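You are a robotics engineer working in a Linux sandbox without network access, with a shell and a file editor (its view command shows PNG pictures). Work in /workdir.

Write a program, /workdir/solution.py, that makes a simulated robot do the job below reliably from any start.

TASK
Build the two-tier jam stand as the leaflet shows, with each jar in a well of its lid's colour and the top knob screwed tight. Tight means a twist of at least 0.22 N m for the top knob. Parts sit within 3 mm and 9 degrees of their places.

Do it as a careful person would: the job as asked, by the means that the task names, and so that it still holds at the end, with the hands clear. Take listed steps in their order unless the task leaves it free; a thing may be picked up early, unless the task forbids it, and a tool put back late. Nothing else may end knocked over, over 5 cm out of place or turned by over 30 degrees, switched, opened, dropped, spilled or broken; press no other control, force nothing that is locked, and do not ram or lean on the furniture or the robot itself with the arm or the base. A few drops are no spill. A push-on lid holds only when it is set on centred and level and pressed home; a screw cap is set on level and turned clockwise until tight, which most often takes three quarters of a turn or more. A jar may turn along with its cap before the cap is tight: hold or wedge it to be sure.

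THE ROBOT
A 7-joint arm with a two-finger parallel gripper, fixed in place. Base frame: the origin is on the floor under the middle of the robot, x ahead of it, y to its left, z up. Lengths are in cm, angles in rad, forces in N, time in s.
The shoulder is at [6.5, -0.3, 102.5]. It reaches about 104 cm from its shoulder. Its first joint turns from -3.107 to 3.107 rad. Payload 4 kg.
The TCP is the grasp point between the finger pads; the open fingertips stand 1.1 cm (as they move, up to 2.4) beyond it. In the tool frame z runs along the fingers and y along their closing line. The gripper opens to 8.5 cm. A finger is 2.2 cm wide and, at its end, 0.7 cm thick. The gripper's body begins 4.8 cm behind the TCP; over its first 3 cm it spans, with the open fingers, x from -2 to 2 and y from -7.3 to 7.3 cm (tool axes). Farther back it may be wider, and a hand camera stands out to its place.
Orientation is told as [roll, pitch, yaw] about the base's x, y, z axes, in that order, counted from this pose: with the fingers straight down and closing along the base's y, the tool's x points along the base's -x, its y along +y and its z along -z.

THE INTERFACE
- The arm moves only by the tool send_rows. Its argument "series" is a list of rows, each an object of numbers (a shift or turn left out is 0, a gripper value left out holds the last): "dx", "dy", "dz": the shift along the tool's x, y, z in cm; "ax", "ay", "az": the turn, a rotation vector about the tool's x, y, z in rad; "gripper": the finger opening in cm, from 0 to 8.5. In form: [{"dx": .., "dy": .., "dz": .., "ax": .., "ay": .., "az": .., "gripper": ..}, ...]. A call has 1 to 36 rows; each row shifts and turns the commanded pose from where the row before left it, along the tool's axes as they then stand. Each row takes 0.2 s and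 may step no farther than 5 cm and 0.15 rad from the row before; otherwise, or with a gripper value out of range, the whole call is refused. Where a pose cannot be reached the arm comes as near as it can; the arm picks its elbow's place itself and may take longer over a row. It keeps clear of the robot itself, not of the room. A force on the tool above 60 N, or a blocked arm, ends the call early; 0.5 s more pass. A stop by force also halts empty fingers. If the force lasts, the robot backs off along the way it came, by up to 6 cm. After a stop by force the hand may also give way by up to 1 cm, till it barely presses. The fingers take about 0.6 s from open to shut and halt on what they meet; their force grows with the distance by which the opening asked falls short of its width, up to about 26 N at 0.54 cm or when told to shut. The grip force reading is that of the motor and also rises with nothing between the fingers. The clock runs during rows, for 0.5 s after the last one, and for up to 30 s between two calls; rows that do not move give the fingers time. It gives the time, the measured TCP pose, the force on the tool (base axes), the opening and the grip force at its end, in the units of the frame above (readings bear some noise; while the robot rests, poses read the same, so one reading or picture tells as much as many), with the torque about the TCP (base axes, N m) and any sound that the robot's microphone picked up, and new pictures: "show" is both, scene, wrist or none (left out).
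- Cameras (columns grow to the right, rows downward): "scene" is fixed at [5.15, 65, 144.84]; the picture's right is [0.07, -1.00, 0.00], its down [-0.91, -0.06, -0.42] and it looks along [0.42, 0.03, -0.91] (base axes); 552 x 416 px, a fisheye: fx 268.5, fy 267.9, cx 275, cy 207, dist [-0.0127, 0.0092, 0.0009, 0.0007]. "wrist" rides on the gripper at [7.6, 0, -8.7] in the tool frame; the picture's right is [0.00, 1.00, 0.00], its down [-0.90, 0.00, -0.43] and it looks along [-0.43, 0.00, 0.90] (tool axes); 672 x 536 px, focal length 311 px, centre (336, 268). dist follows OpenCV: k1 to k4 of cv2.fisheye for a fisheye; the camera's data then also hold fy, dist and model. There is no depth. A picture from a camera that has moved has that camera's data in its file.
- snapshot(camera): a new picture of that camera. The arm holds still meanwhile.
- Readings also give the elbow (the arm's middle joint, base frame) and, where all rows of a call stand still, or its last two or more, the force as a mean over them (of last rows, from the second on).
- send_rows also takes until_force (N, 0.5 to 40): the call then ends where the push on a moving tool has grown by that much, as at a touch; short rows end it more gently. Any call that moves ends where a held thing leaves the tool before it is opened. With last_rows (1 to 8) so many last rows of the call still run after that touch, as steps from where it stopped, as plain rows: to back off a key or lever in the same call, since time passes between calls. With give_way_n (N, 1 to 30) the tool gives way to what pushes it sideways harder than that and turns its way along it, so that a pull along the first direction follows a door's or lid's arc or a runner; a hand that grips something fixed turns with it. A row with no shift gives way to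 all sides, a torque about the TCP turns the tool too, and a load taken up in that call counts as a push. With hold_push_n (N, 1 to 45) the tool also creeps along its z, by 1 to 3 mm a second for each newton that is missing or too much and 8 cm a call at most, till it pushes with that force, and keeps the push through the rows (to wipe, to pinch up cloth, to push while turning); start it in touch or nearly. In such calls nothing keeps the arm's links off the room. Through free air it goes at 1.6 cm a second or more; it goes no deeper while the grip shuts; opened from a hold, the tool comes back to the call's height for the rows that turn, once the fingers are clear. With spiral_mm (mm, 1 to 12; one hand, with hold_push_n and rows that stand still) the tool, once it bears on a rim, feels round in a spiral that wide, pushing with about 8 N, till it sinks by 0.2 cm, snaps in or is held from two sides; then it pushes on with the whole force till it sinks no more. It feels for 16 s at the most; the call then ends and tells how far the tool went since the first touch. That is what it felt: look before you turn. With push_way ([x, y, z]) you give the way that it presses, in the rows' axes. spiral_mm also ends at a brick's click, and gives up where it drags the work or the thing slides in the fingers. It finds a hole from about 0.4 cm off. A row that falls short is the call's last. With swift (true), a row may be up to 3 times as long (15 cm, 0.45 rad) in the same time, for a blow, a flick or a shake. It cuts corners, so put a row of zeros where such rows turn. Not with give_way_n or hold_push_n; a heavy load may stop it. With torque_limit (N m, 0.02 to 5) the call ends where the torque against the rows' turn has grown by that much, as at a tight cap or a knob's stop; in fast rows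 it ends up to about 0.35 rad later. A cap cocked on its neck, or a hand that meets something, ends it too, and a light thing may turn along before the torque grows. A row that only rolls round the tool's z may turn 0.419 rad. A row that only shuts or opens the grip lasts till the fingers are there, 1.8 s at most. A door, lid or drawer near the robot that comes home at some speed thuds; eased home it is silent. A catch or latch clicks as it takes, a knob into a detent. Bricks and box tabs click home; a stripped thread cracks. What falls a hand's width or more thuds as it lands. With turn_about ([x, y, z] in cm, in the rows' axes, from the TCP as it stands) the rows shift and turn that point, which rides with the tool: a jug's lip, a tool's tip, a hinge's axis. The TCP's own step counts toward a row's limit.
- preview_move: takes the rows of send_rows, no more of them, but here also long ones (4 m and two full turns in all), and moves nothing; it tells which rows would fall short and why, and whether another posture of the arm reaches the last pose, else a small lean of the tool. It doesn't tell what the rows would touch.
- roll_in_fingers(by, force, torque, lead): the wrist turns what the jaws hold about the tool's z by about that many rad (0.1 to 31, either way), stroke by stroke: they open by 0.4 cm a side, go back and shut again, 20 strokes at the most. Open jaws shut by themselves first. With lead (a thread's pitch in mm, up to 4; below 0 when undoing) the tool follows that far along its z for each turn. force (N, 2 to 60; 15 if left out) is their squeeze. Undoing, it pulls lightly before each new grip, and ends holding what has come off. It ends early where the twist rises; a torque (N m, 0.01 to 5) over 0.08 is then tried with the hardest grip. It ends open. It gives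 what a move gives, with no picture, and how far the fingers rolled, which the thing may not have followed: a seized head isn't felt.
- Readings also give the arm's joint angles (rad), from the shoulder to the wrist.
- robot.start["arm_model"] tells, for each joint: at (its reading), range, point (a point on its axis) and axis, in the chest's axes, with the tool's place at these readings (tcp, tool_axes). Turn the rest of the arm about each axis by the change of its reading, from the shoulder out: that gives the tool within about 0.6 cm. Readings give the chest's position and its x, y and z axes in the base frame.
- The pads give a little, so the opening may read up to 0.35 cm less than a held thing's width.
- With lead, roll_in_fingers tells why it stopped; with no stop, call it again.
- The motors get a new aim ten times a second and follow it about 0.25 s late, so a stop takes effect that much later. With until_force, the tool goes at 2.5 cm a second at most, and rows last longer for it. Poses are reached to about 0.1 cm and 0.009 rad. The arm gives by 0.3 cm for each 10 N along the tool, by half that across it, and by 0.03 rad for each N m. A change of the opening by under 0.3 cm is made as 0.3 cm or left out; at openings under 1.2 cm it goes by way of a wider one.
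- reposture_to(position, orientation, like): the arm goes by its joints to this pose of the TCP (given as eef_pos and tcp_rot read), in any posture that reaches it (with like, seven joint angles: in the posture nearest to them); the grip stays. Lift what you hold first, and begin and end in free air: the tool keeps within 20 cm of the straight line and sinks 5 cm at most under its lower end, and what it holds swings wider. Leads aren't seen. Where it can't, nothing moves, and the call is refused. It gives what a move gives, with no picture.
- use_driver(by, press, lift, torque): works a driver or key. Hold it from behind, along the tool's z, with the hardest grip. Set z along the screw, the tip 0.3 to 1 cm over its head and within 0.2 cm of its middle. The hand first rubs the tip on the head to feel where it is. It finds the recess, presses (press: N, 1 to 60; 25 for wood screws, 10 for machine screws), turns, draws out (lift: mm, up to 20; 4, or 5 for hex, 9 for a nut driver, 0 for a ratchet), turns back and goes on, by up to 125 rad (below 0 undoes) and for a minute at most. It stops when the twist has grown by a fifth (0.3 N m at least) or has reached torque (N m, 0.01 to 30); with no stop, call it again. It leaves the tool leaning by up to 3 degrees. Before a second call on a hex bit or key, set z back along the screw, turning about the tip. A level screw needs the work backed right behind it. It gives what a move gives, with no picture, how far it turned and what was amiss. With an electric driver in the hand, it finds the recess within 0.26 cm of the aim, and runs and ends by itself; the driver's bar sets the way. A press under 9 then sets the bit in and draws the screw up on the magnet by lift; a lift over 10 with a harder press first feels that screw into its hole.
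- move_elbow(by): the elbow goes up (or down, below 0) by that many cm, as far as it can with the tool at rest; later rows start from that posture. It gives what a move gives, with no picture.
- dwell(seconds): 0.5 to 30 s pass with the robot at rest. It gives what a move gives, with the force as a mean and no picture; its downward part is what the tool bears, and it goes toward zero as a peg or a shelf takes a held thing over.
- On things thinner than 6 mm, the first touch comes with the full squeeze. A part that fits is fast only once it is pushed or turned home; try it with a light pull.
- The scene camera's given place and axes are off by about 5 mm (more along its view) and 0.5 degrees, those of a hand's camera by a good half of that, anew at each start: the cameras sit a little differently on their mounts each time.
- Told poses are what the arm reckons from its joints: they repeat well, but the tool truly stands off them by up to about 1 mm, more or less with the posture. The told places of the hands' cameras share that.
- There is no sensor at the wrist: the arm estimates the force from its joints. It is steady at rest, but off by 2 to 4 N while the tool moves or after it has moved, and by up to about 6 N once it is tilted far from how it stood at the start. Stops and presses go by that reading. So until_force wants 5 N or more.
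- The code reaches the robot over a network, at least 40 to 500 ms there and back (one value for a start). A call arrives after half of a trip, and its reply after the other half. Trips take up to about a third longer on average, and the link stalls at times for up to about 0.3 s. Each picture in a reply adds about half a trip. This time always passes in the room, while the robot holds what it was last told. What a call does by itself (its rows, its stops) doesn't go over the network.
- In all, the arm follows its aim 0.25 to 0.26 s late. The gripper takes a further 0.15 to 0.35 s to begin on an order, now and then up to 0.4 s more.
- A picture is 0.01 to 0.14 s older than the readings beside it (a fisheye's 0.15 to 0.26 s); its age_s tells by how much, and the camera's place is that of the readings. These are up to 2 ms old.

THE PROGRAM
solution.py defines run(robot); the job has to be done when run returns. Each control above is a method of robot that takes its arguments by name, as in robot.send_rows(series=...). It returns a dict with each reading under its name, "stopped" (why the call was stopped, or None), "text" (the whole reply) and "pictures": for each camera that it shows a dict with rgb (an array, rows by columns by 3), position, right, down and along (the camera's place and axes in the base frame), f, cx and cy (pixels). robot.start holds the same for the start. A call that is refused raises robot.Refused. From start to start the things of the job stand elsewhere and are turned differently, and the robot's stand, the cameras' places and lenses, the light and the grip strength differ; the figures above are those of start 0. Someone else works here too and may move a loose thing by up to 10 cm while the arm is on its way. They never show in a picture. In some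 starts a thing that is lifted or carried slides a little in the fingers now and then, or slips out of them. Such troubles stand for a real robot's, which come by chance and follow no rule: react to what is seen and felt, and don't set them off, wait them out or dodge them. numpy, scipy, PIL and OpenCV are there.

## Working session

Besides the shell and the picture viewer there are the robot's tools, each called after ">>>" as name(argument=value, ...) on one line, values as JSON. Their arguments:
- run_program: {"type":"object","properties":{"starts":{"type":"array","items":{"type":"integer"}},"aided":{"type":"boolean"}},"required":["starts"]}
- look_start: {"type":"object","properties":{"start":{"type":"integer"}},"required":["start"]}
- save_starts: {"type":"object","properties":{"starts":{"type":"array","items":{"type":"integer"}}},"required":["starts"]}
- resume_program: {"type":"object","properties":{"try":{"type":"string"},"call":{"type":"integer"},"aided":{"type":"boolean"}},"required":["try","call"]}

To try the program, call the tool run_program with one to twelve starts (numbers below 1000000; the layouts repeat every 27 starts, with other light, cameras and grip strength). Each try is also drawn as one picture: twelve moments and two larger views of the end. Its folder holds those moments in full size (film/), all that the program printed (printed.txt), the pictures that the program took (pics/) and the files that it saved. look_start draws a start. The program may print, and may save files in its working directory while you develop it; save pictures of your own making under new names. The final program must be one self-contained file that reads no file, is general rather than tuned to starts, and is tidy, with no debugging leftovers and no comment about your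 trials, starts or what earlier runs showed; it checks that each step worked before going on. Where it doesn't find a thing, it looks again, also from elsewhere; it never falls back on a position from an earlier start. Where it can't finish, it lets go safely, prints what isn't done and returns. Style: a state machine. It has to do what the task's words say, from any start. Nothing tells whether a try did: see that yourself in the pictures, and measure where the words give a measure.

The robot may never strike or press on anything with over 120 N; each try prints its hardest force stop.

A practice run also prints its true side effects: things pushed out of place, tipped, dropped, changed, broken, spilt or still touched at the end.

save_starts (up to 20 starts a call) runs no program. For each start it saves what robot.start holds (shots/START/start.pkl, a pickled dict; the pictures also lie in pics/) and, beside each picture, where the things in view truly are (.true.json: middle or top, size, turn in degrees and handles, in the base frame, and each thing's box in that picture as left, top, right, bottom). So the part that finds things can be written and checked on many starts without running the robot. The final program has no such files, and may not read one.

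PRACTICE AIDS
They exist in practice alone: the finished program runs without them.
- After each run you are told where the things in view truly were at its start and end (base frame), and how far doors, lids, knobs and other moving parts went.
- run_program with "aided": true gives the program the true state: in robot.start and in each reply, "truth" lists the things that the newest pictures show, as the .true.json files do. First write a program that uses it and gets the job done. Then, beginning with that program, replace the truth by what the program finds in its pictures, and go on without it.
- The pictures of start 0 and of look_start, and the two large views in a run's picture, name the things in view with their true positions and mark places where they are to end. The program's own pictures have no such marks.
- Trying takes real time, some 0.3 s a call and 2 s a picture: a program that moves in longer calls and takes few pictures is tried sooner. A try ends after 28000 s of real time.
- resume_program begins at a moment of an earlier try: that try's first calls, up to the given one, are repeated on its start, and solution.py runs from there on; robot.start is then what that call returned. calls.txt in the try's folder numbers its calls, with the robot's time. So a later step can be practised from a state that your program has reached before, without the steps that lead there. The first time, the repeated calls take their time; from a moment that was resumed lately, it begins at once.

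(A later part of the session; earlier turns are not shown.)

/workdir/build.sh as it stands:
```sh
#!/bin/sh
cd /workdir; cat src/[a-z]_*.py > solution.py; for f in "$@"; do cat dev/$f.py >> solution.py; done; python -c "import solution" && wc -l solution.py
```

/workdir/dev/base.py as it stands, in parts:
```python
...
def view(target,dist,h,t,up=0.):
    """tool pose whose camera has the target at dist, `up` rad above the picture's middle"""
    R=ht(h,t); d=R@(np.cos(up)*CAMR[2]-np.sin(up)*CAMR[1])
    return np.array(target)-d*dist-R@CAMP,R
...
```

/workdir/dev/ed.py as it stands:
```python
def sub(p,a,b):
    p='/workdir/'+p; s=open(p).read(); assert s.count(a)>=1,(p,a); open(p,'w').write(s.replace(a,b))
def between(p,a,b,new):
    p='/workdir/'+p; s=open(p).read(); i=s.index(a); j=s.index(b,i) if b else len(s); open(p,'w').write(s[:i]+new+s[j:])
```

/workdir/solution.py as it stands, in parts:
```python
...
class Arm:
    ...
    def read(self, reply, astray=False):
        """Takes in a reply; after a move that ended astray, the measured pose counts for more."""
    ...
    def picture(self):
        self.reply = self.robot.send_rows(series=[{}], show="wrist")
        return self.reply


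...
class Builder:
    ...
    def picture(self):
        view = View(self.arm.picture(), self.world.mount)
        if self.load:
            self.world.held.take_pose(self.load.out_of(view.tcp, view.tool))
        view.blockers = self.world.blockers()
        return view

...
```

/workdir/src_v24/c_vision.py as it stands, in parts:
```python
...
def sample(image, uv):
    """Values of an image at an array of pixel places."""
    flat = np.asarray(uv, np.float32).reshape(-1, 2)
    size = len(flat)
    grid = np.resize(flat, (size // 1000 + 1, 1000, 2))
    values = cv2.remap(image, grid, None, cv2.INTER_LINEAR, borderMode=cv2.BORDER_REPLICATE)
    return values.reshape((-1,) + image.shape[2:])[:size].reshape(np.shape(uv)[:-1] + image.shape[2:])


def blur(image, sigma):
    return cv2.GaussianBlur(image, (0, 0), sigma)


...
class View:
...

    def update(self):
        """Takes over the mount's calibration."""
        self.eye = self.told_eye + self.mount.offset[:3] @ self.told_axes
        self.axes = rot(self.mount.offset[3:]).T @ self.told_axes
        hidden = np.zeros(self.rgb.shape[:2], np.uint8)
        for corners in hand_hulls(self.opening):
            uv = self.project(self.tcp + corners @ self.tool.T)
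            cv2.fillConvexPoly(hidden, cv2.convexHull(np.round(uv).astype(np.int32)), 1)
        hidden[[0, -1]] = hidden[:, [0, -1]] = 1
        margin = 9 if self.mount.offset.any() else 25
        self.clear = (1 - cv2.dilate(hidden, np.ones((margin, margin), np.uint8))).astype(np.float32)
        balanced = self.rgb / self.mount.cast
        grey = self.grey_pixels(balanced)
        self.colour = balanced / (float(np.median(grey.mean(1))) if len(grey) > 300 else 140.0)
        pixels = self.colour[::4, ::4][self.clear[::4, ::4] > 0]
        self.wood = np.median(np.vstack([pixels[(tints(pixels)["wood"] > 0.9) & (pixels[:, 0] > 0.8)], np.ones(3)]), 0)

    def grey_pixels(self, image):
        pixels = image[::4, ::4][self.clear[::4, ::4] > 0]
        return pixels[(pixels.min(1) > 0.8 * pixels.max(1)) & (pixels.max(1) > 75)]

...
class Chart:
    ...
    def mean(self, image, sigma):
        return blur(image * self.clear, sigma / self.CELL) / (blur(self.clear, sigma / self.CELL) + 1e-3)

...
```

```bash
cd /workdir; for d in runs/038_*; do cp -r $d keep/; done; ls -la --time-style=full-iso runs/038_start175 runs/038_start175/pics | cut -c24-; cat runs/038_start175/printed.txt; cat runs/038_start175/calls.txt | tr '\n' '|'; echo; ls -ld --time-style=full-iso runs/038_*/calls.txt | cut -c30-; free -m
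```

```text
ent    4096 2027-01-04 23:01:27.070611652 +0000 .
ent    4096 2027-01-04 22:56:28.026599038 +0000 ..
ent     580 1970-01-01 00:00:00.000000000 +0000 calls.txt
ent    4096 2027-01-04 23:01:27.062611651 +0000 film
ent 1391957 1970-01-01 00:00:00.000000000 +0000 film.png
ent    4096 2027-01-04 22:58:10.712494204 +0000 pics
ent       0 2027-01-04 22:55:52.618597545 +0000 printed.txt
ent  118900 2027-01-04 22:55:52.307959049 +0000 solution.py



t   4096 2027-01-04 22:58:10.712494204 +0000 .
t   4096 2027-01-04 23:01:27.070611652 +0000 ..
t    271 1970-01-01 00:00:00.000000000 +0000 000_scene.json
t 348820 1970-01-01 00:00:00.000000000 +0000 000_scene.png
t    193 1970-01-01 00:00:00.000000000 +0000 000_wrist.json
t 400102 1970-01-01 00:00:00.000000000 +0000 000_wrist.png
t    200 1970-01-01 00:00:00.000000000 +0000 004_wrist.json
t 423575 1970-01-01 00:00:00.000000000 +0000 004_wrist.png
t    201 1970-01-01 00:00:00.000000000 +0000 006_wrist.json
t 388809 1970-01-01 00:00:00.000000000 +0000 006_wrist.png
t    196 1970-01-01 00:00:00.000000000 +0000 009_wrist.json
t 434450 1970-01-01 00:00:00.000000000 +0000 009_wrist.png
t    201 1970-01-01 00:00:00.000000000 +0000 012_wrist.json
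t 391948 1970-01-01 00:00:00.000000000 +0000 012_wrist.png
t    199 1970-01-01 00:00:00.000000000 +0000 014_wrist.json
t 416546 1970-01-01 00:00:00.000000000 +0000 014_wrist.png
t    195 1970-01-01 00:00:00.000000000 +0000 017_wrist.json
t 407624 1970-01-01 00:00:00.000000000 +0000 017_wrist.png
t    199 1970-01-01 00:00:00.000000000 +0000 020_wrist.json
t 387566 1970-01-01 00:00:00.000000000 +0000 020_wrist.png
t    198 1970-01-01 00:00:00.000000000 +0000 022_wrist.json
t 404216 1970-01-01 00:00:00.000000000 +0000 022_wrist.png
t    200 1970-01-01 00:00:00.000000000 +0000 025_wrist.json
t 381084 1970-01-01 00:00:00.000000000 +0000 025_wrist.png
t    198 1970-01-01 00:00:00.000000000 +0000 029_wrist.json
t 462052 1970-01-01 00:00:00.000000000 +0000 029_wrist.png
t    197 1970-01-01 00:00:00.000000000 +0000 032_wrist.json
t 452551 1970-01-01 00:00:00.000000000 +0000 032_wrist.png
t    198 1970-01-01 00:00:00.000000000 +0000 035_wrist.json
t 465611 1970-01-01 00:00:00.000000000 +0000 035_wrist.png
t    201 1970-01-01 00:00:00.000000000 +0000 038_wrist.json
t 471258 1970-01-01 00:00:00.000000000 +0000 038_wrist.png
1 1.9 s send_rows|2 10.3 s reposture_to|3 11.3 s send_rows|4 14.6 s reposture_to|5 15.6 s send_rows|6 18.7 s reposture_to|7 19.8 s send_rows|8 23.1 s reposture_to|9 24.1 s send_rows|10 27.4 s reposture_to|11 28.4 s send_rows|12 31.5 s reposture_to|13 32.5 s send_rows|14 37.7 s reposture_to|15 38.7 s send_rows|16 41.9 s reposture_to|17 42.9 s send_rows|18 46.5 s reposture_to|19 47.5 s send_rows|20 56.6 s reposture_to|21 58.6 s send_rows|22 59.7 s send_rows|23 65.8 s send_rows|24 66.8 s send_rows|25 72.5 s send_rows|26 73.6 s send_rows|27 86.3 s send_rows|28 87.3 s send_rows|
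7 1970-01-01 00:00:00.000000000 +0000 runs/038_start169/calls.txt
6 1970-01-01 00:00:00.000000000 +0000 runs/038_start172/calls.txt
0 1970-01-01 00:00:00.000000000 +0000 runs/038_start173/calls.txt
7 1970-01-01 00:00:00.000000000 +0000 runs/038_start174/calls.txt
0 1970-01-01 00:00:00.000000000 +0000 runs/038_start175/calls.txt
1 1970-01-01 00:00:00.000000000 +0000 runs/038_start176/calls.txt
5 1970-01-01 00:00:00.000000000 +0000 runs/038_start178/calls.txt
0 1970-01-01 00:00:00.000000000 +0000 runs/038_start179/calls.txt
9 1970-01-01 00:00:00.000000000 +0000 runs/038_start180/calls.txt
2 1970-01-01 00:00:00.000000000 +0000 runs/038_start181/calls.txt
9 1970-01-01 00:00:00.000000000 +0000 runs/038_start184/calls.txt
7 1970-01-01 00:00:00.000000000 +0000 runs/038_start186/calls.txt
               total        used        free      shared  buff/cache   available
Mem:            3984         372        1493          13        2377        3611
Swap:              0           0           0
```

View /workdir/runs/038_start175/film.png

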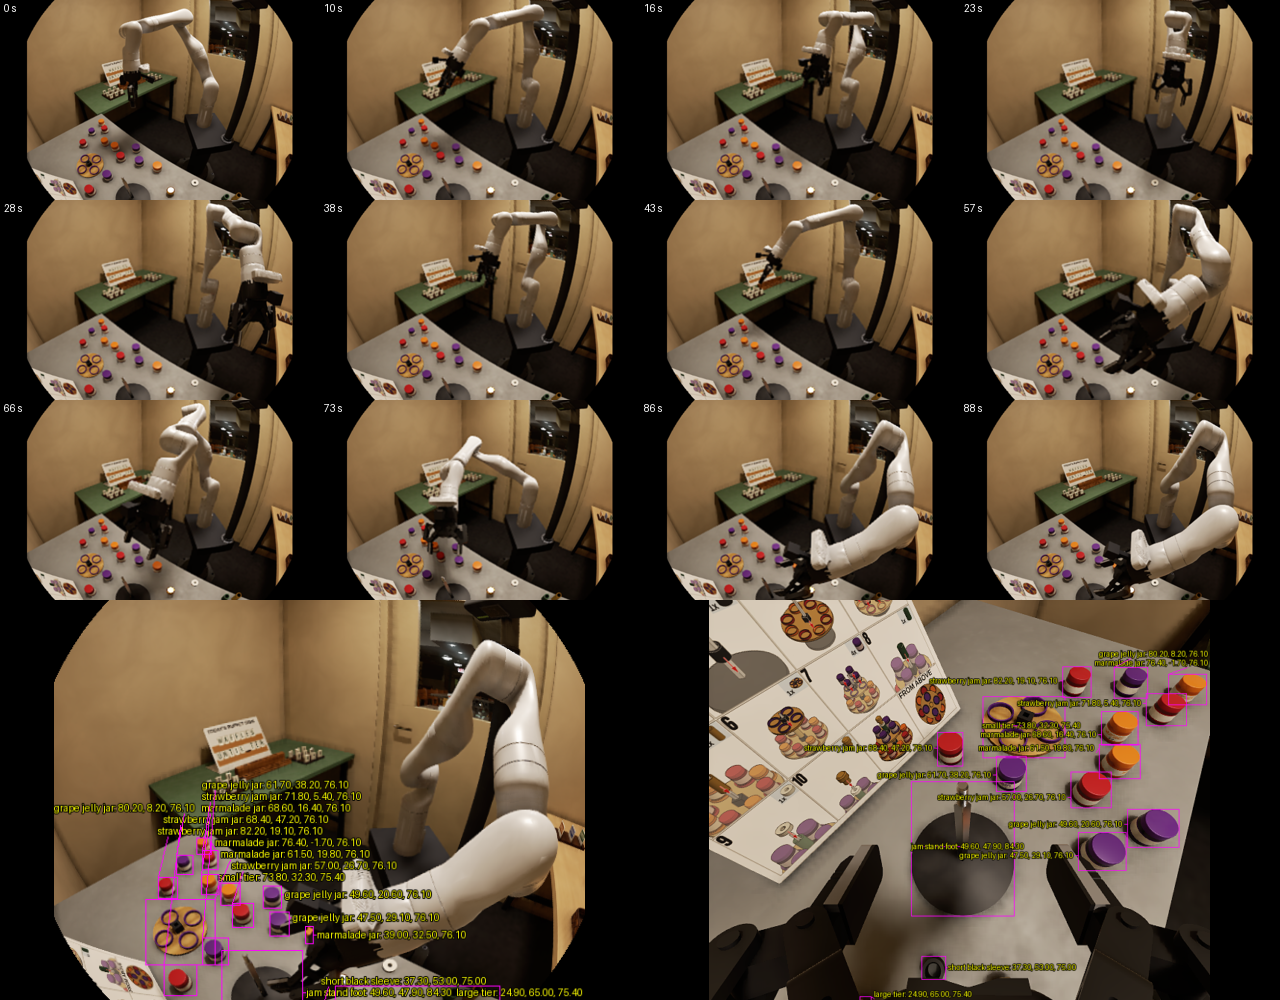

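```bash
cd /workdir && grep -n "\.rgb\|\.colour\b\|\.clear\b\|\.gx\|\.gy\|\.grain\|sample(" src/*.py | cut -c1-170; sed -n 70,75p src/c_vision.py; sed -n '/^class Chart/,/def mean/p' src/c_vision.py
```

```text
src/c_vision.py:5:def sample(image, uv):
src/c_vision.py:26:        grey = np.vstack([view.grey_pixels(view.rgb / self.cast) for view in views])
src/c_vision.py:46:        self.rgb = blur(np.asarray(picture["rgb"], np.float32), 0.8)
src/c_vision.py:47:        gain = 1 / (blur(self.rgb.mean(2), 4) + 20)[..., None]
src/c_vision.py:48:        self.gx = cv2.Sobel(self.rgb, cv2.CV_32F, 1, 0, scale=1 / 8) * gain
src/c_vision.py:49:        self.gy = cv2.Sobel(self.rgb, cv2.CV_32F, 0, 1, scale=1 / 8) * gain
src/c_vision.py:50:        xx, yy, xy = (self.gx ** 2).sum(2), (self.gy ** 2).sum(2), (self.gx * self.gy).sum(2)
src/c_vision.py:51:        self.grain = np.dstack([xx - yy, 2 * xy]) / (xx + yy + 0.1 ** 2)[..., None]
src/c_vision.py:58:        hidden = np.zeros(self.rgb.shape[:2], np.uint8)
src/c_vision.py:64:        self.clear = (1 - cv2.dilate(hidden, np.ones((margin, margin), np.uint8))).astype(np.float32)
src/c_vision.py:65:        balanced = self.rgb / self.mount.cast
src/c_vision.py:67:        self.colour = balanced / (float(np.median(grey.mean(1))) if len(grey) > 300 else 140.0)
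src/c_vision.py:68:        pixels = self.colour[::4, ::4][self.clear[::4, ::4] > 0]
src/c_vision.py:72:        pixels = image[::4, ::4][self.clear[::4, ::4] > 0]
src/c_vision.py:95:        return (sample(self.clear, self.project(points)) > 0.99) & self.unblocked(points, own)
src/c_vision.py:99:        return sample(self.colour, self.project(points))[self.shows(points, own)]
src/c_vision.py:123:        seen = sample(self.clear, places) * weights
src/c_vision.py:124:        agreement = (sample(self.grain, places) * np.stack([nx ** 2 - ny ** 2, 2 * nx * ny], 1)).sum(-1)
src/c_vision.py:144:        change = sample(self.gx, places) * normals[..., :1] + sample(self.gy, places) * normals[..., 1:]
src/c_vision.py:161:        weights = weights * (peaks[pick] > 0) * ramp(mid, 0.03, 0.14) * (sample(self.clear, uv) > 0.99)
src/c_vision.py:256:        profile = (view.across(uv, unit(uv[-1, 0] - uv[0, 0])) * sample(view.clear, uv)).mean(1)
src/c_vision.py:304:    neck, label = np.median(sample(view.colour, view.project(points[:, None] + across)).min(2), 1)
src/c_vision.py:367:    return (tints(sample(view.colour, view.project(points)))[jar] * seen).sum(1) / np.maximum(seen.sum(1), 12)
src/c_vision.py:396:        self.colour = sample(view.colour, uv)
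src/c_vision.py:397:        self.clear = sample(view.clear, uv)
src/c_vision.py:398:        self.clear[self.clear > 0] *= view.unblocked(self.points[self.clear > 0])
src/c_vision.py:401:        return blur(image * self.clear, sigma / self.CELL) / (blur(self.clear, sigma / self.CELL) + 1e-3)
src/c_vision.py:405:        response = (self.mean(image, 0.5 * r) - self.mean(image, 1.1 * r)) * ((self.clear > 0.99) & where)
src/c_vision.py:412:        tint = tints(self.colour)
src/c_vision.py:413:        red, _, blue = np.moveaxis(np.log(self.colour + 0.15), -1, 0)
src/c_vision.py:421:                     (TIERS, -self.colour[..., 0], 1.5, 0.06, 6, on_wood),
src/d_world.py:33:        colour, clear = sample(view.colour, uv), sample(view.clear, uv)

    def grey_pixels(self, image):
        pixels = image[::4, ::4][self.clear[::4, ::4] > 0]
        return pixels[(pixels.min(1) > 0.8 * pixels.max(1)) & (pixels.max(1) > 75)]

    def project(self, points):
class Chart:
    """A picture redrawn on a level plane, for finding blobs of known size."""
    CELL = 0.3

    def __init__(self, view, z):
        height = view.eye[2] - z
        ahead = view.on_level(view.centre, z) - view.eye
        middle = view.eye + ahead * min(1.0, 0.8 * height / max(np.hypot(*ahead[:2]), 1e-6))
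        steps = np.arange(-1.3 * height - 4, 1.3 * height + 4, self.CELL)
        self.points = combinations(middle[0] + steps, middle[1] + steps, [z]).reshape(len(steps), -1, 3)
        uv = view.project(self.points)
        self.colour = sample(view.colour, uv)
        self.clear = sample(view.clear, uv)
        self.clear[self.clear > 0] *= view.unblocked(self.points[self.clear > 0])

    def mean(self, image, sigma):
```

```bash
cd /workdir && python - <<'E'
exec(open('/workdir/dev/ed.py').read())
f='src/c_vision.py'
sub(f,'''def sample(image, uv):
    """Values of an image at an array of pixel places."""''','''SHADES = np.float32(4096)  # steps from 0 to 1 in a packed image


def packed(image):
    """An image as short whole numbers, which take little memory."""
    return np.clip(np.round(image * SHADES), -32767, 32767).astype(np.int16)


def sample(image, uv):
    """Values of a packed image at an array of pixel places."""''')
sub(f,'None, cv2.INTER_LINEAR, borderMode=cv2.BORDER_REPLICATE)\n','None, cv2.INTER_LINEAR, borderMode=cv2.BORDER_REPLICATE) / SHADES\n')
s=open(f).read()
a=s.index('        self.rgb = blur(np.asarray'); b=s.index('    def update(self):')
s=s[:a]+'''        self.raw = np.asarray(picture["rgb"])
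        rgb = self.smoothed()
        gain = 1 / (blur(rgb.mean(2), 4) + 20)[..., None]
        gx = cv2.Sobel(rgb, cv2.CV_32F, 1, 0, scale=1 / 8) * gain
        gy = cv2.Sobel(rgb, cv2.CV_32F, 0, 1, scale=1 / 8) * gain
        xx, yy, xy = (gx ** 2).sum(2), (gy ** 2).sum(2), (gx * gy).sum(2)
        self.gx, self.gy = packed(gx), packed(gy)
        self.grain = packed(np.dstack([xx - yy, 2 * xy]) / (xx + yy + 0.1 ** 2)[..., None])
        self.update()

    def smoothed(self):
        return blur(self.raw.astype(np.float32), 0.8)

'''+s[b:]
open(f,'w').write(s)
sub(f,'view.grey_pixels(view.rgb / self.cast)','view.grey_pixels(view.smoothed() / self.cast)')
sub(f,'np.zeros(self.rgb.shape[:2], np.uint8)','np.zeros(self.raw.shape[:2], np.uint8)')
sub(f,'self.clear = (1 - cv2.dilate(hidden, np.ones((margin, margin), np.uint8))).astype(np.float32)','self.clear = packed(1 - cv2.dilate(hidden, np.ones((margin, margin), np.uint8)))')
sub(f,'balanced = self.rgb / self.mount.cast','balanced = self.smoothed() / self.mount.cast')
sub(f,'self.colour = balanced / (float(np.median(grey.mean(1))) if len(grey) > 300 else 140.0)','self.colour = packed(balanced / (float(np.median(grey.mean(1))) if len(grey) > 300 else 140.0))')
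sub(f,'pixels = self.colour[::4, ::4][self.clear[::4, ::4] > 0]','pixels = self.colour[::4, ::4][self.clear[::4, ::4] > 0] / SHADES')
E
./build.sh; awk 'length>120' solution.py | wc -l
for s in 175 173 186; do (timeout 300 python dev/t_replay.py keep/solution_v24.py keep/038_start$s 2>&1 | head -4 > /tmp/o.txt &) ; timeout 300 python dev/t_replay.py solution.py keep/038_start$s 2>&1 | head -4 > /tmp/n.txt; sleep 6; echo $s; sed -n '1p;3,4p' /tmp/o.txt | cut -c1-150; sed -n '1p;3,4p' /tmp/n.txt| cut -c1-150; done; pkill -f t_replay.py
```

```text
2440 solution.py
0
175
start rss 85 peak 86 MB
choose -> STUDY 0.0s rss 300 peak 315 MB None (array([49.495, 47.979, 74.   ]), 0.0)
study -> CHOOSE 6.8s rss 166 peak 377 MB None (array([49.529, 47.854, 74.   ]), 0.6632)
start rss 86 peak 86 MB
choose -> STUDY 0.0s rss 202 peak 217 MB None (array([49.495, 47.979, 74.   ]), 0.0)
study -> CHOOSE 7.2s rss 193 peak 254 MB None (array([49.529, 47.854, 74.   ]), 0.6632)
173
start rss 85 peak 86 MB
choose -> SEARCH 0.0s rss 275 peak 290 MB None (array([51.234, 56.263, 74.   ]), 0.0)
search -> CHOOSE 15.2s rss 377 peak 377 MB None (array([51.234, 56.263, 74.   ]), 0.0)
start rss 85 peak 85 MB
choose -> SEARCH 0.0s rss 190 peak 205 MB None (array([51.234, 56.263, 74.   ]), 0.0)
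search -> CHOOSE 15.6s rss 188 peak 258 MB None (array([51.234, 56.263, 74.   ]), 0.0)
186
start rss 85 peak 86 MB
choose -> STUDY 0.0s rss 278 peak 294 MB None (array([48.54 , 44.181, 74.   ]), 0.0)
study -> CHOOSE 7.0s rss 166 peak 358 MB None (array([48.455, 44.157, 74.   ]), 0.8378)
start rss 86 peak 86 MB
choose -> STUDY 0.0s rss 196 peak 205 MB None (array([48.54 , 44.181, 74.   ]), 0.0)
study -> CHOOSE 7.3s rss 197 peak 243 MB None (array([48.455, 44.157, 74.   ]), 0.8378)
```

```bash
cd /workdir && ./build.sh && rm -rf src_v25 && cp -r src src_v25 && cp solution.py keep/solution_v25.py && md5sum solution.py && grep -c "truth\|open(\|pickle\|hook" solution.py; pgrep -fa "t_replay|t_mc|fall_cmp"
```

```text
2440 solution.py
7a2fd6ef71347f55c9fa6a6b0233bc90  solution.py
0
```

>>> run_program(starts=[175,189,190,191,192,193,194,195,197,198,200,204])

```text
start 175: the program ran to its end; ended at 1480 s after 510 calls; force stops 0; side effects: none; picture: runs/039_start175/film.png
truly, at the start (base frame, cm): jam stand foot middle [49.6, 47.9, 84.3], turned -143.0 degrees; large tier middle [24.9, 65.0, 75.4], turned 33.0 degrees; small tier middle [73.8, 32.3, 75.4], turned -129.0 degrees; strawberry jam jar middle [82.2, 19.1, 76.1], turned 133.0 degrees; marmalade jar middle [76.4, -1.7, 76.1], turned -123.0 degrees; strawberry jam jar middle [57.0, 26.7, 76.1], turned 6.0 degrees; marmalade jar middle [61.5, 19.8, 76.1], turned -44.0 degrees; strawberry jam jar middle [68.4, 47.2, 76.1], turned 7.0 degrees; marmalade jar middle [68.6, 16.4, 76.1], turned -136.0 degrees; strawberry jam jar middle [71.8, 5.4, 76.1], turned 4.0 degrees; marmalade jar middle [39.0, 32.5, 76.1], turned 43.0 degrees; grape jelly jar middle [49.6, 20.6, 76.1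], turned -30.0 degrees; grape jelly jar middle [80.2, 8.2, 76.1], turned -35.0 degrees; grape jelly jar middle [47.5, 29.1, 76.1], turned 102.0 degrees; grape jelly jar middle [61.7, 38.2, 76.1], turned -124.0 degrees; short black sleeve middle [37.3, 53.0, 75.0], turned 78.0 degrees
truly, at the end (base frame, cm): large tier middle [49.6, 47.9, 79.4], turned 37.0 degrees; small tier middle [49.6, 47.8, 87.4], turned -143.0 degrees; strawberry jam jar middle [54.9, 41.0, 80.8], turned 159.0 degrees; marmalade jar middle [48.4, 39.3, 80.8], turned -65.0 degrees; strawberry jam jar middle [44.3, 54.8, 80.8], turned 19.0 degrees; marmalade jar middle [58.2, 46.7, 80.8], turned -7.0 degrees; strawberry jam jar middle [56.6, 53.1, 80.8], turned 72.0 degrees; marmalade jar middle [41.0, 49.0, 80.8], turned -95.0 degrees; strawberry jam jar middle [42.7, 42.6, 80.8], turned 78.0 degrees; marmalade jar middle [50.7, 56.4, 80.8], turned 49.0 degrees; grape jelly jar middle [52.6, 43.8, 88.8], turned 18.0 degrees; grape jelly jar middle [45.6, 44.8, 88.8], turned 7.0 degrees; grape jelly jar middle [46.6, 51.8, 88.8], turned 150.0 degrees; grape jelly jar middle [53.6, 50.8, 88.8], turned 172.0 degrees; green sleeve middle [49.6, 47.9, 90.5], turned -167.0 degrees; thick washer middle [49.7, 47.9, 92.6], turned -75.0 degrees
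The stand is built, with each jar in its well and the knob tight.

start 189: the program ran to its end; ended at 1426 s after 521 calls; force stops 0; side effects: none; picture: runs/039_start189/film.png
truly, at the start (base frame, cm): jam stand foot middle [50.6, 45.5, 84.3], turned -46.0 degrees; large tier middle [34.6, 66.5, 75.4], turned -164.0 degrees; small tier middle [72.1, 40.8, 75.4], turned 41.0 degrees; strawberry jam jar middle [60.4, 10.1, 76.1], turned 100.0 degrees; marmalade jar middle [66.9, 3.2, 76.1], turned 111.0 degrees; strawberry jam jar middle [63.7, 29.5, 76.1], turned -18.0 degrees; marmalade jar middle [54.2, 14.5, 76.1], turned -13.0 degrees; strawberry jam jar middle [64.6, 55.0, 76.1], turned 44.0 degrees; marmalade jar middle [70.6, 23.4, 76.1], turned -33.0 degrees; strawberry jam jar middle [46.7, 30.5, 76.1], turned -21.0 degrees; marmalade jar middle [76.5, 16.7, 76.1], turned 21.0 degrees; grape jelly jar middle [50.8, 22.2, 76.1], turned -25.0 degrees; grape jelly jar middle [69.9, 12.8, 76.1], turned -69.0 degrees; grape jelly jar middle [77.2, 2.8, 76.1], turned -3.0 degrees; grape jelly jar middle [82.2, 29.6, 76.1], turned 81.0 degrees; short black sleeve middle [8.5, 58.0, 75.0], turned -19.0 degrees
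truly, at the end (base frame, cm): large tier middle [50.6, 45.5, 79.4], turned -136.0 degrees; small tier middle [50.6, 45.5, 87.4], turned 45.0 degrees; strawberry jam jar middle [44.4, 39.5, 80.8], turned 164.0 degrees; marmalade jar middle [50.5, 36.9, 80.8], turned 149.0 degrees; strawberry jam jar middle [56.6, 39.3, 80.8], turned -8.0 degrees; marmalade jar middle [50.7, 54.2, 80.8], turned 5.0 degrees; strawberry jam jar middle [44.5, 51.8, 80.8], turned 71.0 degrees; marmalade jar middle [59.3, 45.3, 80.8], turned 18.0 degrees; strawberry jam jar middle [56.8, 51.6, 80.8], turned -74.0 degrees; marmalade jar middle [42.0, 45.7, 80.8], turned 61.0 degrees; grape jelly jar middle [54.1, 49.0, 88.8], turned -7.0 degrees; grape jelly jar middle [54.1, 41.9, 88.8], turned -8.0 degrees; grape jelly jar middle [47.1, 42.0, 88.8], turned 40.0 degrees; grape jelly jar middle [47.1, 49.0, 88.8], turned 65.0 degrees; green sleeve middle [50.6, 45.5, 90.5], turned -87.0 degrees; thick washer middle [50.6, 45.5, 92.6], turned -51.0 degrees
The stand is built, with each jar in its well and the knob tight.

start 190: the program ran to its end; ended at 1414 s after 525 calls; force stops 0; side effects: none; picture: runs/039_start190/film.png
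truly, at the start (base frame, cm): jam stand foot middle [54.9, 22.3, 84.3], turned -54.0 degrees; large tier middle [35.1, 53.7, 75.4], turned 45.0 degrees; small tier middle [73.7, 14.6, 75.4], turned -44.0 degrees; strawberry jam jar middle [64.2, -22.9, 76.1], turned 88.0 degrees; marmalade jar middle [85.9, 5.5, 76.1], turned 40.0 degrees; strawberry jam jar middle [42.6, 12.6, 76.1], turned -80.0 degrees; marmalade jar middle [58.1, -12.2, 76.1], turned 130.0 degrees; strawberry jam jar middle [36.1, 22.9, 76.1], turned 140.0 degrees; marmalade jar middle [60.7, -2.4, 76.1], turned -145.0 degrees; strawberry jam jar middle [84.5, -9.4, 76.1], turned 9.0 degrees; marmalade jar middle [61.3, 7.1, 76.1], turned -132.0 degrees; grape jelly jar middle [55.3, 2.8, 76.1], turned -149.0 degrees; grape jelly jar middle [69.6, -12.7, 76.1], turned 43.0 degrees; grape jelly jar middle [40.0, 31.9, 76.1], turned -127.0 degrees; grape jelly jar middle [51.1, 38.5, 76.1], turned -67.0 degrees; short black sleeve middle [30.0, 19.2, 75.0], turned -62.0 degrees
truly, at the end (base frame, cm): large tier middle [54.9, 22.3, 79.4], turned 35.0 degrees; small tier middle [54.9, 22.3, 87.4], turned -54.0 degrees; strawberry jam jar middle [47.8, 17.3, 80.8], turned 101.0 degrees; marmalade jar middle [46.4, 23.7, 80.8], turned 81.0 degrees; strawberry jam jar middle [62.0, 27.4, 80.8], turned -87.0 degrees; marmalade jar middle [53.4, 13.8, 80.8], turned 159.0 degrees; strawberry jam jar middle [59.9, 15.2, 80.8], turned 150.0 degrees; marmalade jar middle [56.3, 30.9, 80.8], turned -126.0 degrees; strawberry jam jar middle [49.9, 29.4, 80.8], turned 18.0 degrees; marmalade jar middle [63.4, 20.8, 80.8], turned -105.0 degrees; grape jelly jar middle [52.0, 26.4, 88.8], turned -153.0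 degrees; grape jelly jar middle [50.8, 19.4, 88.8], turned 79.0 degrees; grape jelly jar middle [57.8, 18.3, 88.8], turned -166.0 degrees; grape jelly jar middle [58.9, 25.2, 88.8], turned -110.0 degrees; green sleeve middle [55.0, 22.3, 90.5], turned -162.0 degrees; thick washer middle [55.0, 22.3, 92.6], turned -58.0 degrees
The stand is built, with each jar in its well and the knob tight.

start 191: the program ran to its end; ended at 1519 s after 539 calls; force stops 0; side effects: none; picture: runs/039_start191/film.png
truly, at the start (base frame, cm): jam stand foot middle [64.9, 28.3, 84.3], turned 14.0 degrees; large tier middle [64.4, 65.9, 75.4], turned 89.0 degrees; small tier middle [63.9, 3.4, 75.4], turned -106.0 degrees; strawberry jam jar middle [38.5, -9.2, 76.1], turned 71.0 degrees; marmalade jar middle [69.4, -11.0, 76.1], turned 52.0 degrees; strawberry jam jar middle [48.3, 27.7, 76.1], turned -1.0 degrees; marmalade jar middle [48.9, 4.1, 76.1], turned 81.0 degrees; strawberry jam jar middle [44.9, -23.7, 76.1], turned 135.0 degrees; marmalade jar middle [43.1, 21.1, 76.1], turned 37.0 degrees; strawberry jam jar middle [41.0, 3.1, 76.1], turned -24.0 degrees; marmalade jar middle [40.8, 31.7, 76.1], turned -15.0 degrees; grape jelly jar middle [50.2, 21.3, 76.1], turned 175.0 degrees; grape jelly jar middle [47.9, -9.4, 76.1], turned -159.0 degrees; grape jelly jar middle [49.6, 11.7, 76.1], turned -172.0 degrees; grape jelly jar middle [52.8, -21.8, 76.1], turned -131.0 degrees; short black sleeve middle [46.7, 48.2, 75.0], turned -150.0 degrees
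truly, at the end (base frame, cm): large tier middle [60.5, 24.1, 79.4], turned 98.0 degrees; small tier middle [60.6, 24.1, 87.4], turned -82.0 degrees; strawberry jam jar middle [61.7, 15.5, 80.8], turned 101.0 degrees; marmalade jar middle [55.3, 17.2, 80.8], turned 80.0 degrees; strawberry jam jar middle [69.1, 25.3, 80.8], turned 18.0 degrees; marmalade jar middle [53.5, 29.3, 80.8], turned 91.0 degrees; strawberry jam jar middle [51.9, 22.9, 80.8], turned -137.0 degrees; marmalade jar middle [65.7, 31.0, 80.8], turned 79.0 degrees; strawberry jam jar middle [59.3, 32.7, 80.8], turned 3.0 degrees; marmalade jar middle [67.4, 18.9, 80.8], turned -10.0 degrees; grape jelly jar middle [59.8, 29.0, 88.8], turned 180.0 degrees; grape jelly jar middle [61.2, 19.1, 88.8], turned -97.0 degrees; grape jelly jar middle [65.4, 24.7, 88.8], turned -165.0 degrees; grape jelly jar middle [55.5, 23.4, 88.8], turned -80.0 degrees; green sleeve middle [60.6, 24.1, 90.5], turned -73.0 degrees; thick washer middle [60.6, 24.2, 92.6], turned -5.0 degrees
The stand is built, with each jar in its well and the knob tight.

start 192: the program ran to its end; ended at 1623 s after 584 calls; force stops 0; side effects: none; picture: runs/039_start192/film.png
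truly, at the start (base frame, cm): jam stand foot middle [49.3, 49.9, 84.3], turned -48.0 degrees; large tier middle [18.5, 71.4, 75.4], turned -40.0 degrees; small tier middle [57.6, 32.7, 75.4], turned -38.0 degrees; strawberry jam jar middle [74.1, 2.7, 76.1], turned -72.0 degrees; marmalade jar middle [77.8, 22.2, 76.1], turned 160.0 degrees; strawberry jam jar middle [31.4, 39.9, 76.1], turned -113.0 degrees; marmalade jar middle [44.9, 11.4, 76.1], turned -100.0 degrees; strawberry jam jar middle [51.2, 20.2, 76.1], turned 34.0 degrees; marmalade jar middle [37.6, 21.6, 76.1], turned -100.0 degrees; strawberry jam jar middle [65.9, -4.3, 76.1], turned 42.0 degrees; marmalade jar middle [62.0, 13.0, 76.1], turned -103.0 degrees; grape jelly jar middle [13.3, 48.8, 76.1], turned 60.0 degrees; grape jelly jar middle [57.1, 6.9, 76.1], turned -22.0 degrees; grape jelly jar middle [44.9, 24.9, 76.1], turned 78.0 degrees; grape jelly jar middle [41.5, 40.4, 76.1], turned 124.0 degrees; short black sleeve middle [23.2, 48.4, 75.0], turned -23.0 degrees
truly, at the end (base frame, cm): large tier middle [34.4, 54.5, 79.4], turned -28.0 degrees; small tier middle [34.5, 54.5, 87.4], turned -28.0 degrees; strawberry jam jar middle [42.0, 50.5, 80.8], turned -5.0 degrees; marmalade jar middle [37.0, 46.2, 80.8], turned -159.0 degrees; strawberry jam jar middle [38.4, 62.3, 80.8], turned -122.0 degrees; marmalade jar middle [31.8, 62.8, 80.8], turned -109.0 degrees; strawberry jam jar middle [26.8, 58.5, 80.8], turned 96.0 degrees; marmalade jar middle [42.7, 57.0, 80.8], turned -34.0 degrees; strawberry jam jar middle [30.4, 46.9, 80.8], turned 79.0 degrees; marmalade jar middle [26.1, 51.9, 80.8], turned -48.0 degrees; grape jelly jar middle [38.8, 52.2, 88.8], turned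 5.0 degrees; grape jelly jar middle [32.1, 50.2, 88.8], turned 31.0 degrees; grape jelly jar middle [30.1, 56.9, 88.8], turned 143.0 degrees; grape jelly jar middle [36.8, 58.9, 88.8], turned 93.0 degrees; green sleeve middle [34.5, 54.5, 90.5], turned -3.0 degrees; thick washer middle [34.5, 54.5, 92.6], turned 158.0 degrees
The stand is built, with each jar in its well and the knob tight.

start 193: the program ran to its end; ended at 1723 s after 583 calls; force stops 0; side effects: none; picture: runs/039_start193/film.png
truly, at the start (base frame, cm): jam stand foot middle [46.1, 53.1, 84.3], turned -130.0 degrees; large tier middle [22.9, 68.2, 75.4], turned -57.0 degrees; small tier middle [64.0, 35.4, 75.4], turned -39.0 degrees; strawberry jam jar middle [59.5, 1.2, 76.1], turned -7.0 degrees; marmalade jar middle [70.8, 18.1, 76.1], turned 174.0 degrees; strawberry jam jar middle [39.1, 42.5, 76.1], turned -47.0 degrees; marmalade jar middle [49.2, 26.8, 76.1], turned 65.0 degrees; strawberry jam jar middle [52.6, 42.6, 76.1], turned 49.0 degrees; marmalade jar middle [41.2, 20.6, 76.1], turned -115.0 degrees; strawberry jam jar middle [54.9, 20.0, 76.1], turned -13.0 degrees; marmalade jar middle [80.2, 18.3, 76.1], turned -130.0 degrees; grape jelly jar middle [34.3, 37.4, 76.1], turned -57.0 degrees; grape jelly jar middle [57.9, 9.4, 76.1], turned -47.0 degrees; grape jelly jar middle [42.1, 30.0, 76.1], turned 164.0 degrees; grape jelly jar middle [74.7, 26.1, 76.1], turned -98.0 degrees; short black sleeve middle [11.1, 53.7, 75.0], turned 3.0 degrees
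truly, at the end (base frame, cm): large tier middle [40.3, 51.6, 79.4], turned -34.0 degrees; small tier middle [40.3, 51.6, 87.4], turned -34.0 degrees; strawberry jam jar middle [35.6, 44.4, 80.8], turned 17.0 degrees; marmalade jar middle [31.9, 49.8, 80.8], turned -140.0 degrees; strawberry jam jar middle [33.1, 56.3, 80.8], turned -34.0 degrees; marmalade jar middle [48.9, 53.4, 80.8], turned 84.0 degrees; strawberry jam jar middle [45.1, 58.8, 80.8], turned 107.0 degrees; marmalade jar middle [38.6, 60.1, 80.8], turned -99.0 degrees; strawberry jam jar middle [47.6, 46.7, 80.8], turned 13.0 degrees; marmalade jar middle [42.1, 43.1, 80.8], turned -109.0 degrees; grape jelly jar middle [43.1, 55.7, 88.8], turned -55.0 degrees; grape jelly jar middle [37.5, 47.4, 88.8], turned -1.0 degrees; grape jelly jar middle [44.5, 48.8, 88.8], turned 146.0 degrees; grape jelly jar middle [36.2, 54.3, 88.8], turned -90.0 degrees; green sleeve middle [40.4, 51.6, 90.5], turned -150.0 degrees; thick washer middle [40.4, 51.5, 92.6], turned 132.0 degrees
The stand is built, with each jar in its well and the knob tight.

start 194: the program ran to its end; ended at 1513 s after 549 calls; force stops 0; side effects: none; picture: runs/039_start194/film.png
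truly, at the start (base frame, cm): jam stand foot middle [51.0, 30.5, 84.3], turned -54.0 degrees; large tier middle [38.9, 54.7, 75.4], turned -45.0 degrees; small tier middle [81.8, 16.0, 75.4], turned -46.0 degrees; strawberry jam jar middle [65.3, -8.1, 76.1], turned -60.0 degrees; marmalade jar middle [59.9, -13.9, 76.1], turned 147.0 degrees; strawberry jam jar middle [74.4, -1.3, 76.1], turned 30.0 degrees; marmalade jar middle [45.0, 8.4, 76.1], turned 124.0 degrees; strawberry jam jar middle [30.5, 20.5, 76.1], turned -103.0 degrees; marmalade jar middle [54.6, 12.3, 76.1], turned 64.0 degrees; strawberry jam jar middle [49.1, 0.0, 76.1], turned 31.0 degrees; marmalade jar middle [74.2, 26.5, 76.1], turned 26.0 degrees; grape jelly jar middle [59.6, 19.9, 76.1], turned 89.0 degrees; grape jelly jar middle [85.1, 1.3, 76.1], turned -75.0 degrees; grape jelly jar middle [69.9, -19.8, 76.1], turned 39.0 degrees; grape jelly jar middle [63.8, 37.1, 76.1], turned 104.0 degrees; short black sleeve middle [20.8, 44.4, 75.0], turned 120.0 degrees
truly, at the end (base frame, cm): jam stand foot middle [51.0, 30.5, 84.3], turned -54.0 degrees; large tier middle [51.0, 30.6, 79.4], turned -144.0 degrees; small tier middle [51.0, 30.6, 87.4], turned 37.0 degrees; strawberry jam jar middle [43.9, 25.5, 80.8], turned -47.0 degrees; marmalade jar middle [42.5, 32.0, 80.8], turned -158.0 degrees; strawberry jam jar middle [45.9, 37.6, 80.8], turned 59.0 degrees; strawberry jam jar middle [58.0, 35.7, 80.8], turned -110.0 degrees; marmalade jar middle [59.6, 29.1, 80.8], turned 107.0 degrees; strawberry jam jar middle [56.0, 23.5, 80.8], turned 71.0 degrees; marmalade jar middle [49.7, 22.0, 80.8], turned 31.0 degrees; grape jelly jar middle [53.9, 26.6, 88.8], turned 66.0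 degrees; grape jelly jar middle [48.0, 34.6, 88.8], turned -65.0 degrees; grape jelly jar middle [47.0, 27.5, 88.8], turned 90.0 degrees; grape jelly jar middle [54.9, 33.5, 88.8], turned 105.0 degrees; long brass sleeve middle [51.0, 30.6, 83.4], turned 150.0 degrees; green sleeve middle [51.0, 30.5, 90.5], turned 49.0 degrees
The stand is built, with each jar in its well and the knob tight.

start 195: the program ran to its end; ended at 1658 s after 540 calls; force stops 0; side effects: none; picture: runs/039_start195/film.png
truly, at the start (base frame, cm): jam stand foot middle [52.7, 31.6, 84.3], turned -47.0 degrees; large tier middle [39.9, 55.6, 75.4], turned -141.0 degrees; small tier middle [75.6, 22.9, 75.4], turned -51.0 degrees; strawberry jam jar middle [67.7, -10.2, 76.1], turned -53.0 degrees; marmalade jar middle [70.3, 7.2, 76.1], turned 68.0 degrees; strawberry jam jar middle [59.5, 20.1, 76.1], turned -119.0 degrees; marmalade jar middle [79.2, 1.5, 76.1], turned 122.0 degrees; strawberry jam jar middle [38.9, 25.2, 76.1], turned -132.0 degrees; marmalade jar middle [65.7, 13.5, 76.1], turned -4.0 degrees; strawberry jam jar middle [94.4, 0.8, 76.1], turned -80.0 degrees; marmalade jar middle [60.5, 5.4, 76.1], turned -120.0 degrees; grape jelly jar middle [51.9, 16.1, 76.1], turned 29.0 degrees; grape jelly jar middle [65.6, -1.0, 76.1], turned 121.0 degrees; grape jelly jar middle [57.3, 45.3, 76.1], turned -106.0 degrees; grape jelly jar middle [87.5, 10.1, 76.1], turned -149.0 degrees; short black sleeve middle [61.9, 41.2, 75.0], turned -111.0 degrees
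truly, at the end (base frame, cm): large tier middle [52.7, 31.6, 79.4], turned 133.0 degrees; small tier middle [52.7, 31.6, 87.4], turned -47.0 degrees; strawberry jam jar middle [46.8, 38.0, 80.8], turned -1.0 degrees; marmalade jar middle [52.3, 23.0, 80.8], turned 86.0 degrees; strawberry jam jar middle [58.5, 25.2, 80.8], turned -100.0 degrees; marmalade jar middle [44.0, 31.9, 80.8], turned 161.0 degrees; strawberry jam jar middle [59.0, 37.6, 80.8], turned -135.0 degrees; marmalade jar middle [61.4, 31.2, 80.8], turned 25.0 degrees; strawberry jam jar middle [46.4, 25.7, 80.8], turned -18.0 degrees; marmalade jar middle [53.0, 40.3, 80.8], turned -71.0 degrees; grape jelly jar middle [56.3, 35.0, 88.8], turned 14.0 degrees; grape jelly jar middle [49.2, 35.2, 88.8], turned 132.0 degrees; grape jelly jar middle [56.0, 28.0, 88.8], turned -134.0 degrees; grape jelly jar middle [49.1, 28.3, 88.8], turned -123.0 degrees; green sleeve middle [52.8, 31.7, 90.5], turned -132.0 degrees; thick washer middle [52.8, 31.7, 92.6], turned -106.0 degrees
The stand is built, with each jar in its well and the knob tight.

start 197: the program ran to its end; ended at 1690 s after 593 calls; force stops 0; side effects: none; picture: runs/039_start197/film.png
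truly, at the start (base frame, cm): jam stand foot middle [52.6, 43.7, 84.3], turned -39.0 degrees; large tier middle [30.7, 64.9, 75.4], turned 44.0 degrees; small tier middle [73.5, 25.4, 75.4], turned -30.0 degrees; strawberry jam jar middle [46.2, 14.2, 76.1], turned 138.0 degrees; marmalade jar middle [58.4, 17.2, 76.1], turned -69.0 degrees; strawberry jam jar middle [87.8, 13.4, 76.1], turned -147.0 degrees; marmalade jar middle [52.5, 7.6, 76.1], turned 167.0 degrees; strawberry jam jar middle [38.5, 22.4, 76.1], turned 169.0 degrees; marmalade jar middle [76.1, -11.6, 76.1], turned 109.0 degrees; strawberry jam jar middle [69.8, 0.5, 76.1], turned 176.0 degrees; marmalade jar middle [61.8, 9.3, 76.1], turned -74.0 degrees; grape jelly jar middle [54.0, 26.0, 76.1], turned 113.0 degrees; grape jelly jar middle [79.7, -3.7, 76.1], turned -58.0 degrees; grape jelly jar middle [43.0, 36.0, 76.1], turned 173.0 degrees; grape jelly jar middle [85.8, 4.4, 76.1], turned 164.0 degrees; short black sleeve middle [28.2, 40.4, 75.0], turned -127.0 degrees
truly, at the end (base frame, cm): large tier middle [49.8, 41.0, 79.4], turned 58.0 degrees; small tier middle [49.8, 41.0, 87.4], turned -32.0 degrees; strawberry jam jar middle [57.1, 36.3, 80.8], turned 168.0 degrees; marmalade jar middle [58.2, 43.0, 80.8], turned -94.0 degrees; strawberry jam jar middle [45.1, 33.7, 80.8], turned -131.0 degrees; marmalade jar middle [47.8, 49.5, 80.8], turned 176.0 degrees; strawberry jam jar middle [54.4, 48.3, 80.8], turned 165.0 degrees; marmalade jar middle [41.4, 39.1, 80.8], turned -165.0 degrees; strawberry jam jar middle [42.5, 45.7, 80.8], turned -134.0 degrees; marmalade jar middle [51.7, 32.6, 80.8], turned -47.0 degrees; grape jelly jar middle [52.4, 45.3, 88.8], turned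 98.0 degrees; grape jelly jar middle [47.2, 36.8, 88.8], turned -14.0 degrees; grape jelly jar middle [53.9, 38.4, 88.8], turned 151.0 degrees; grape jelly jar middle [45.5, 43.7, 88.8], turned 177.0 degrees; green sleeve middle [49.7, 41.1, 90.5], turned -145.0 degrees; thick washer middle [49.8, 41.0, 92.6], turned 145.0 degrees
The stand is built, with each jar in its well and the knob tight.

start 198: the program ran to its end; ended at 1470 s after 542 calls; force stops 0; side effects: none; picture: runs/039_start198/film.png
truly, at the start (base frame, cm): jam stand foot middle [40.0, 43.2, 84.3], turned 149.0 degrees; large tier middle [23.1, 64.7, 75.4], turned -81.0 degrees; small tier middle [78.2, 36.3, 75.4], turned 66.0 degrees; strawberry jam jar middle [62.2, 26.1, 76.1], turned -131.0 degrees; marmalade jar middle [58.1, 9.4, 76.1], turned -2.0 degrees; strawberry jam jar middle [55.8, 51.4, 76.1], turned 138.0 degrees; marmalade jar middle [46.5, 9.9, 76.1], turned -89.0 degrees; strawberry jam jar middle [69.3, 2.3, 76.1], turned -172.0 degrees; marmalade jar middle [57.5, 34.5, 76.1], turned 33.0 degrees; strawberry jam jar middle [70.6, 12.2, 76.1], turned -127.0 degrees; marmalade jar middle [63.8, 15.3, 76.1], turned 140.0 degrees; grape jelly jar middle [49.7, 17.4, 76.1], turned 6.0 degrees; grape jelly jar middle [36.5, 27.6, 76.1], turned -124.0 degrees; grape jelly jar middle [61.5, 45.4, 76.1], turned -90.0 degrees; grape jelly jar middle [44.4, 26.7, 76.1], turned 133.0 degrees; short black sleeve middle [13.2, 42.3, 75.0], turned -115.0 degrees
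truly, at the end (base frame, cm): large tier middle [40.0, 43.2, 79.4], turned -32.0 degrees; small tier middle [40.1, 43.2, 87.4], turned 147.0 degrees; strawberry jam jar middle [47.4, 38.6, 80.8], turned -98.0 degrees; marmalade jar middle [31.6, 41.2, 80.8], turned 47.0 degrees; strawberry jam jar middle [44.6, 50.6, 80.8], turned 160.0 degrees; marmalade jar middle [37.9, 51.7, 80.8], turned -71.0 degrees; strawberry jam jar middle [35.5, 35.9, 80.8], turned -154.0 degrees; marmalade jar middle [48.5, 45.2, 80.8], turned 61.0 degrees; strawberry jam jar middle [32.6, 47.7, 80.8], turned -77.0 degrees; marmalade jar middle [42.0, 34.8, 80.8], turned 169.0 degrees; grape jelly jar middle [37.4, 39.1, 88.8], turned 37.0 degrees; grape jelly jar middle [42.8, 47.4, 88.8], turned -119.0 degrees; grape jelly jar middle [35.9, 46.0, 88.8], turned -105.0 degrees; grape jelly jar middle [44.3, 40.5, 88.8], turned -172.0 degrees; green sleeve middle [40.1, 43.2, 90.5], turned -63.0 degrees; thick washer middle [40.1, 43.2, 92.6], turned -14.0 degrees
APPROACH: a pose was out of reach
The stand is built, with each jar in its well and the knob tight.

start 200: the program ran to its end; ended at 1575 s after 631 calls; force stops 0; side effects: none; picture: runs/039_start200/film.png
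truly, at the start (base frame, cm): jam stand foot middle [51.2, 56.3, 84.3], turned 62.0 degrees; large tier middle [25.8, 72.2, 75.4], turned -50.0 degrees; small tier middle [73.9, 48.7, 75.4], turned -64.0 degrees; strawberry jam jar middle [64.5, 13.1, 76.1], turned 104.0 degrees; marmalade jar middle [70.7, 31.1, 76.1], turned -48.0 degrees; strawberry jam jar middle [23.9, 50.6, 76.1], turned -123.0 degrees; marmalade jar middle [70.7, 7.3, 76.1], turned 9.0 degrees; strawberry jam jar middle [57.0, 33.3, 76.1], turned 133.0 degrees; marmalade jar middle [63.6, 25.4, 76.1], turned -175.0 degrees; strawberry jam jar middle [53.5, 19.7, 76.1], turned 175.0 degrees; marmalade jar middle [39.9, 33.3, 76.1], turned 136.0 degrees; grape jelly jar middle [32.3, 40.4, 76.1], turned -140.0 degrees; grape jelly jar middle [54.8, 41.9, 76.1], turned 139.0 degrees; grape jelly jar middle [46.8, 29.4, 76.1], turned 169.0 degrees; grape jelly jar middle [82.0, 33.9, 76.1], turned -78.0 degrees; short black sleeve middle [32.3, 51.4, 75.0], turned 154.0 degrees
truly, at the end (base frame, cm): large tier middle [44.6, 49.9, 79.4], turned -37.0 degrees; small tier middle [44.6, 49.9, 87.4], turned -35.0 degrees; strawberry jam jar middle [39.4, 43.1, 80.8], turned 116.0 degrees; marmalade jar middle [36.0, 48.7, 80.8], turned -17.0 degrees; strawberry jam jar middle [51.5, 44.6, 80.8], turned -132.0 degrees; marmalade jar middle [45.7, 41.3, 80.8], turned 49.0 degrees; strawberry jam jar middle [49.9, 56.8, 80.8], turned 138.0 degrees; strawberry jam jar middle [37.8, 55.3, 80.8], turned -163.0 degrees; marmalade jar middle [53.2, 51.1, 80.8], turned 154.0 degrees; grape jelly jar middle [47.5, 54.0, 88.8], turned -143.0 degrees; grape jelly jar middle [40.6, 52.9, 88.8], turned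 123.0 degrees; grape jelly jar middle [48.7, 47.1, 88.8], turned 152.0 degrees; grape jelly jar middle [41.7, 45.9, 88.8], turned -51.0 degrees; green sleeve middle [44.7, 49.9, 90.5], turned 4.0 degrees; thick washer middle [44.7, 49.9, 92.6], turned 89.0 degrees; top knob middle [44.6, 49.9, 94.8], turned -25.0 degrees
The stand is built, with each jar in its well and the knob tight.

start 204: the program ran to its end; ended at 1398 s after 534 calls; force stops 0; side effects: none; picture: runs/039_start204/film.png
truly, at the start (base frame, cm): jam stand foot middle [53.9, 41.9, 84.3], turned -128.0 degrees; large tier middle [28.9, 55.4, 75.4], turned 170.0 degrees; small tier middle [72.8, 17.7, 75.4], turned -139.0 degrees; strawberry jam jar middle [66.1, -9.6, 76.1], turned -66.0 degrees; marmalade jar middle [89.5, 15.1, 76.1], turned 116.0 degrees; strawberry jam jar middle [40.5, 19.9, 76.1], turned 32.0 degrees; marmalade jar middle [63.9, 0.4, 76.1], turned -96.0 degrees; strawberry jam jar middle [48.5, 17.5, 76.1], turned 39.0 degrees; marmalade jar middle [32.2, 24.8, 76.1], turned 32.0 degrees; strawberry jam jar middle [44.6, 11.3, 76.1], turned -105.0 degrees; marmalade jar middle [85.3, 5.9, 76.1], turned -23.0 degrees; grape jelly jar middle [56.4, 14.8, 76.1], turned 112.0 degrees; grape jelly jar middle [80.6, -13.5, 76.1], turned 98.0 degrees; grape jelly jar middle [65.5, 33.6, 76.1], turned 123.0 degrees; grape jelly jar middle [57.0, 24.5, 76.1], turned -114.0 degrees; short black sleeve middle [41.5, 32.3, 75.0], turned 173.0 degrees
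truly, at the end (base frame, cm): large tier middle [54.0, 41.9, 79.4], turned 143.0 degrees; small tier middle [54.0, 41.9, 87.4], turned -129.0 degrees; strawberry jam jar middle [48.7, 35.1, 80.8], turned -47.0 degrees; marmalade jar middle [55.2, 33.4, 80.8], turned 155.0 degrees; strawberry jam jar middle [60.8, 36.6, 80.8], turned 50.0 degrees; marmalade jar middle [52.8, 50.5, 80.8], turned -79.0 degrees; strawberry jam jar middle [59.3, 48.8, 80.8], turned 46.0 degrees; marmalade jar middle [62.6, 43.0, 80.8], turned 26.0 degrees; strawberry jam jar middle [47.1, 47.2, 80.8], turned -87.0 degrees; marmalade jar middle [45.4, 40.8, 80.8], turned 35.0 degrees; grape jelly jar middle [57.8, 38.8, 88.8], turned 102.0 degrees; grape jelly jar middle [50.8, 38.0, 88.8], turned 148.0 degrees; grape jelly jar middle [50.1, 45.1, 88.8], turned 93.0 degrees; grape jelly jar middle [57.0, 45.7, 88.8], turned -112.0 degrees; green sleeve middle [54.0, 41.9, 90.5], turned 29.0 degrees; thick washer middle [53.9, 41.9, 92.6], turned 177.0 degrees
The stand is built, with each jar in its well and the knob tight.
```

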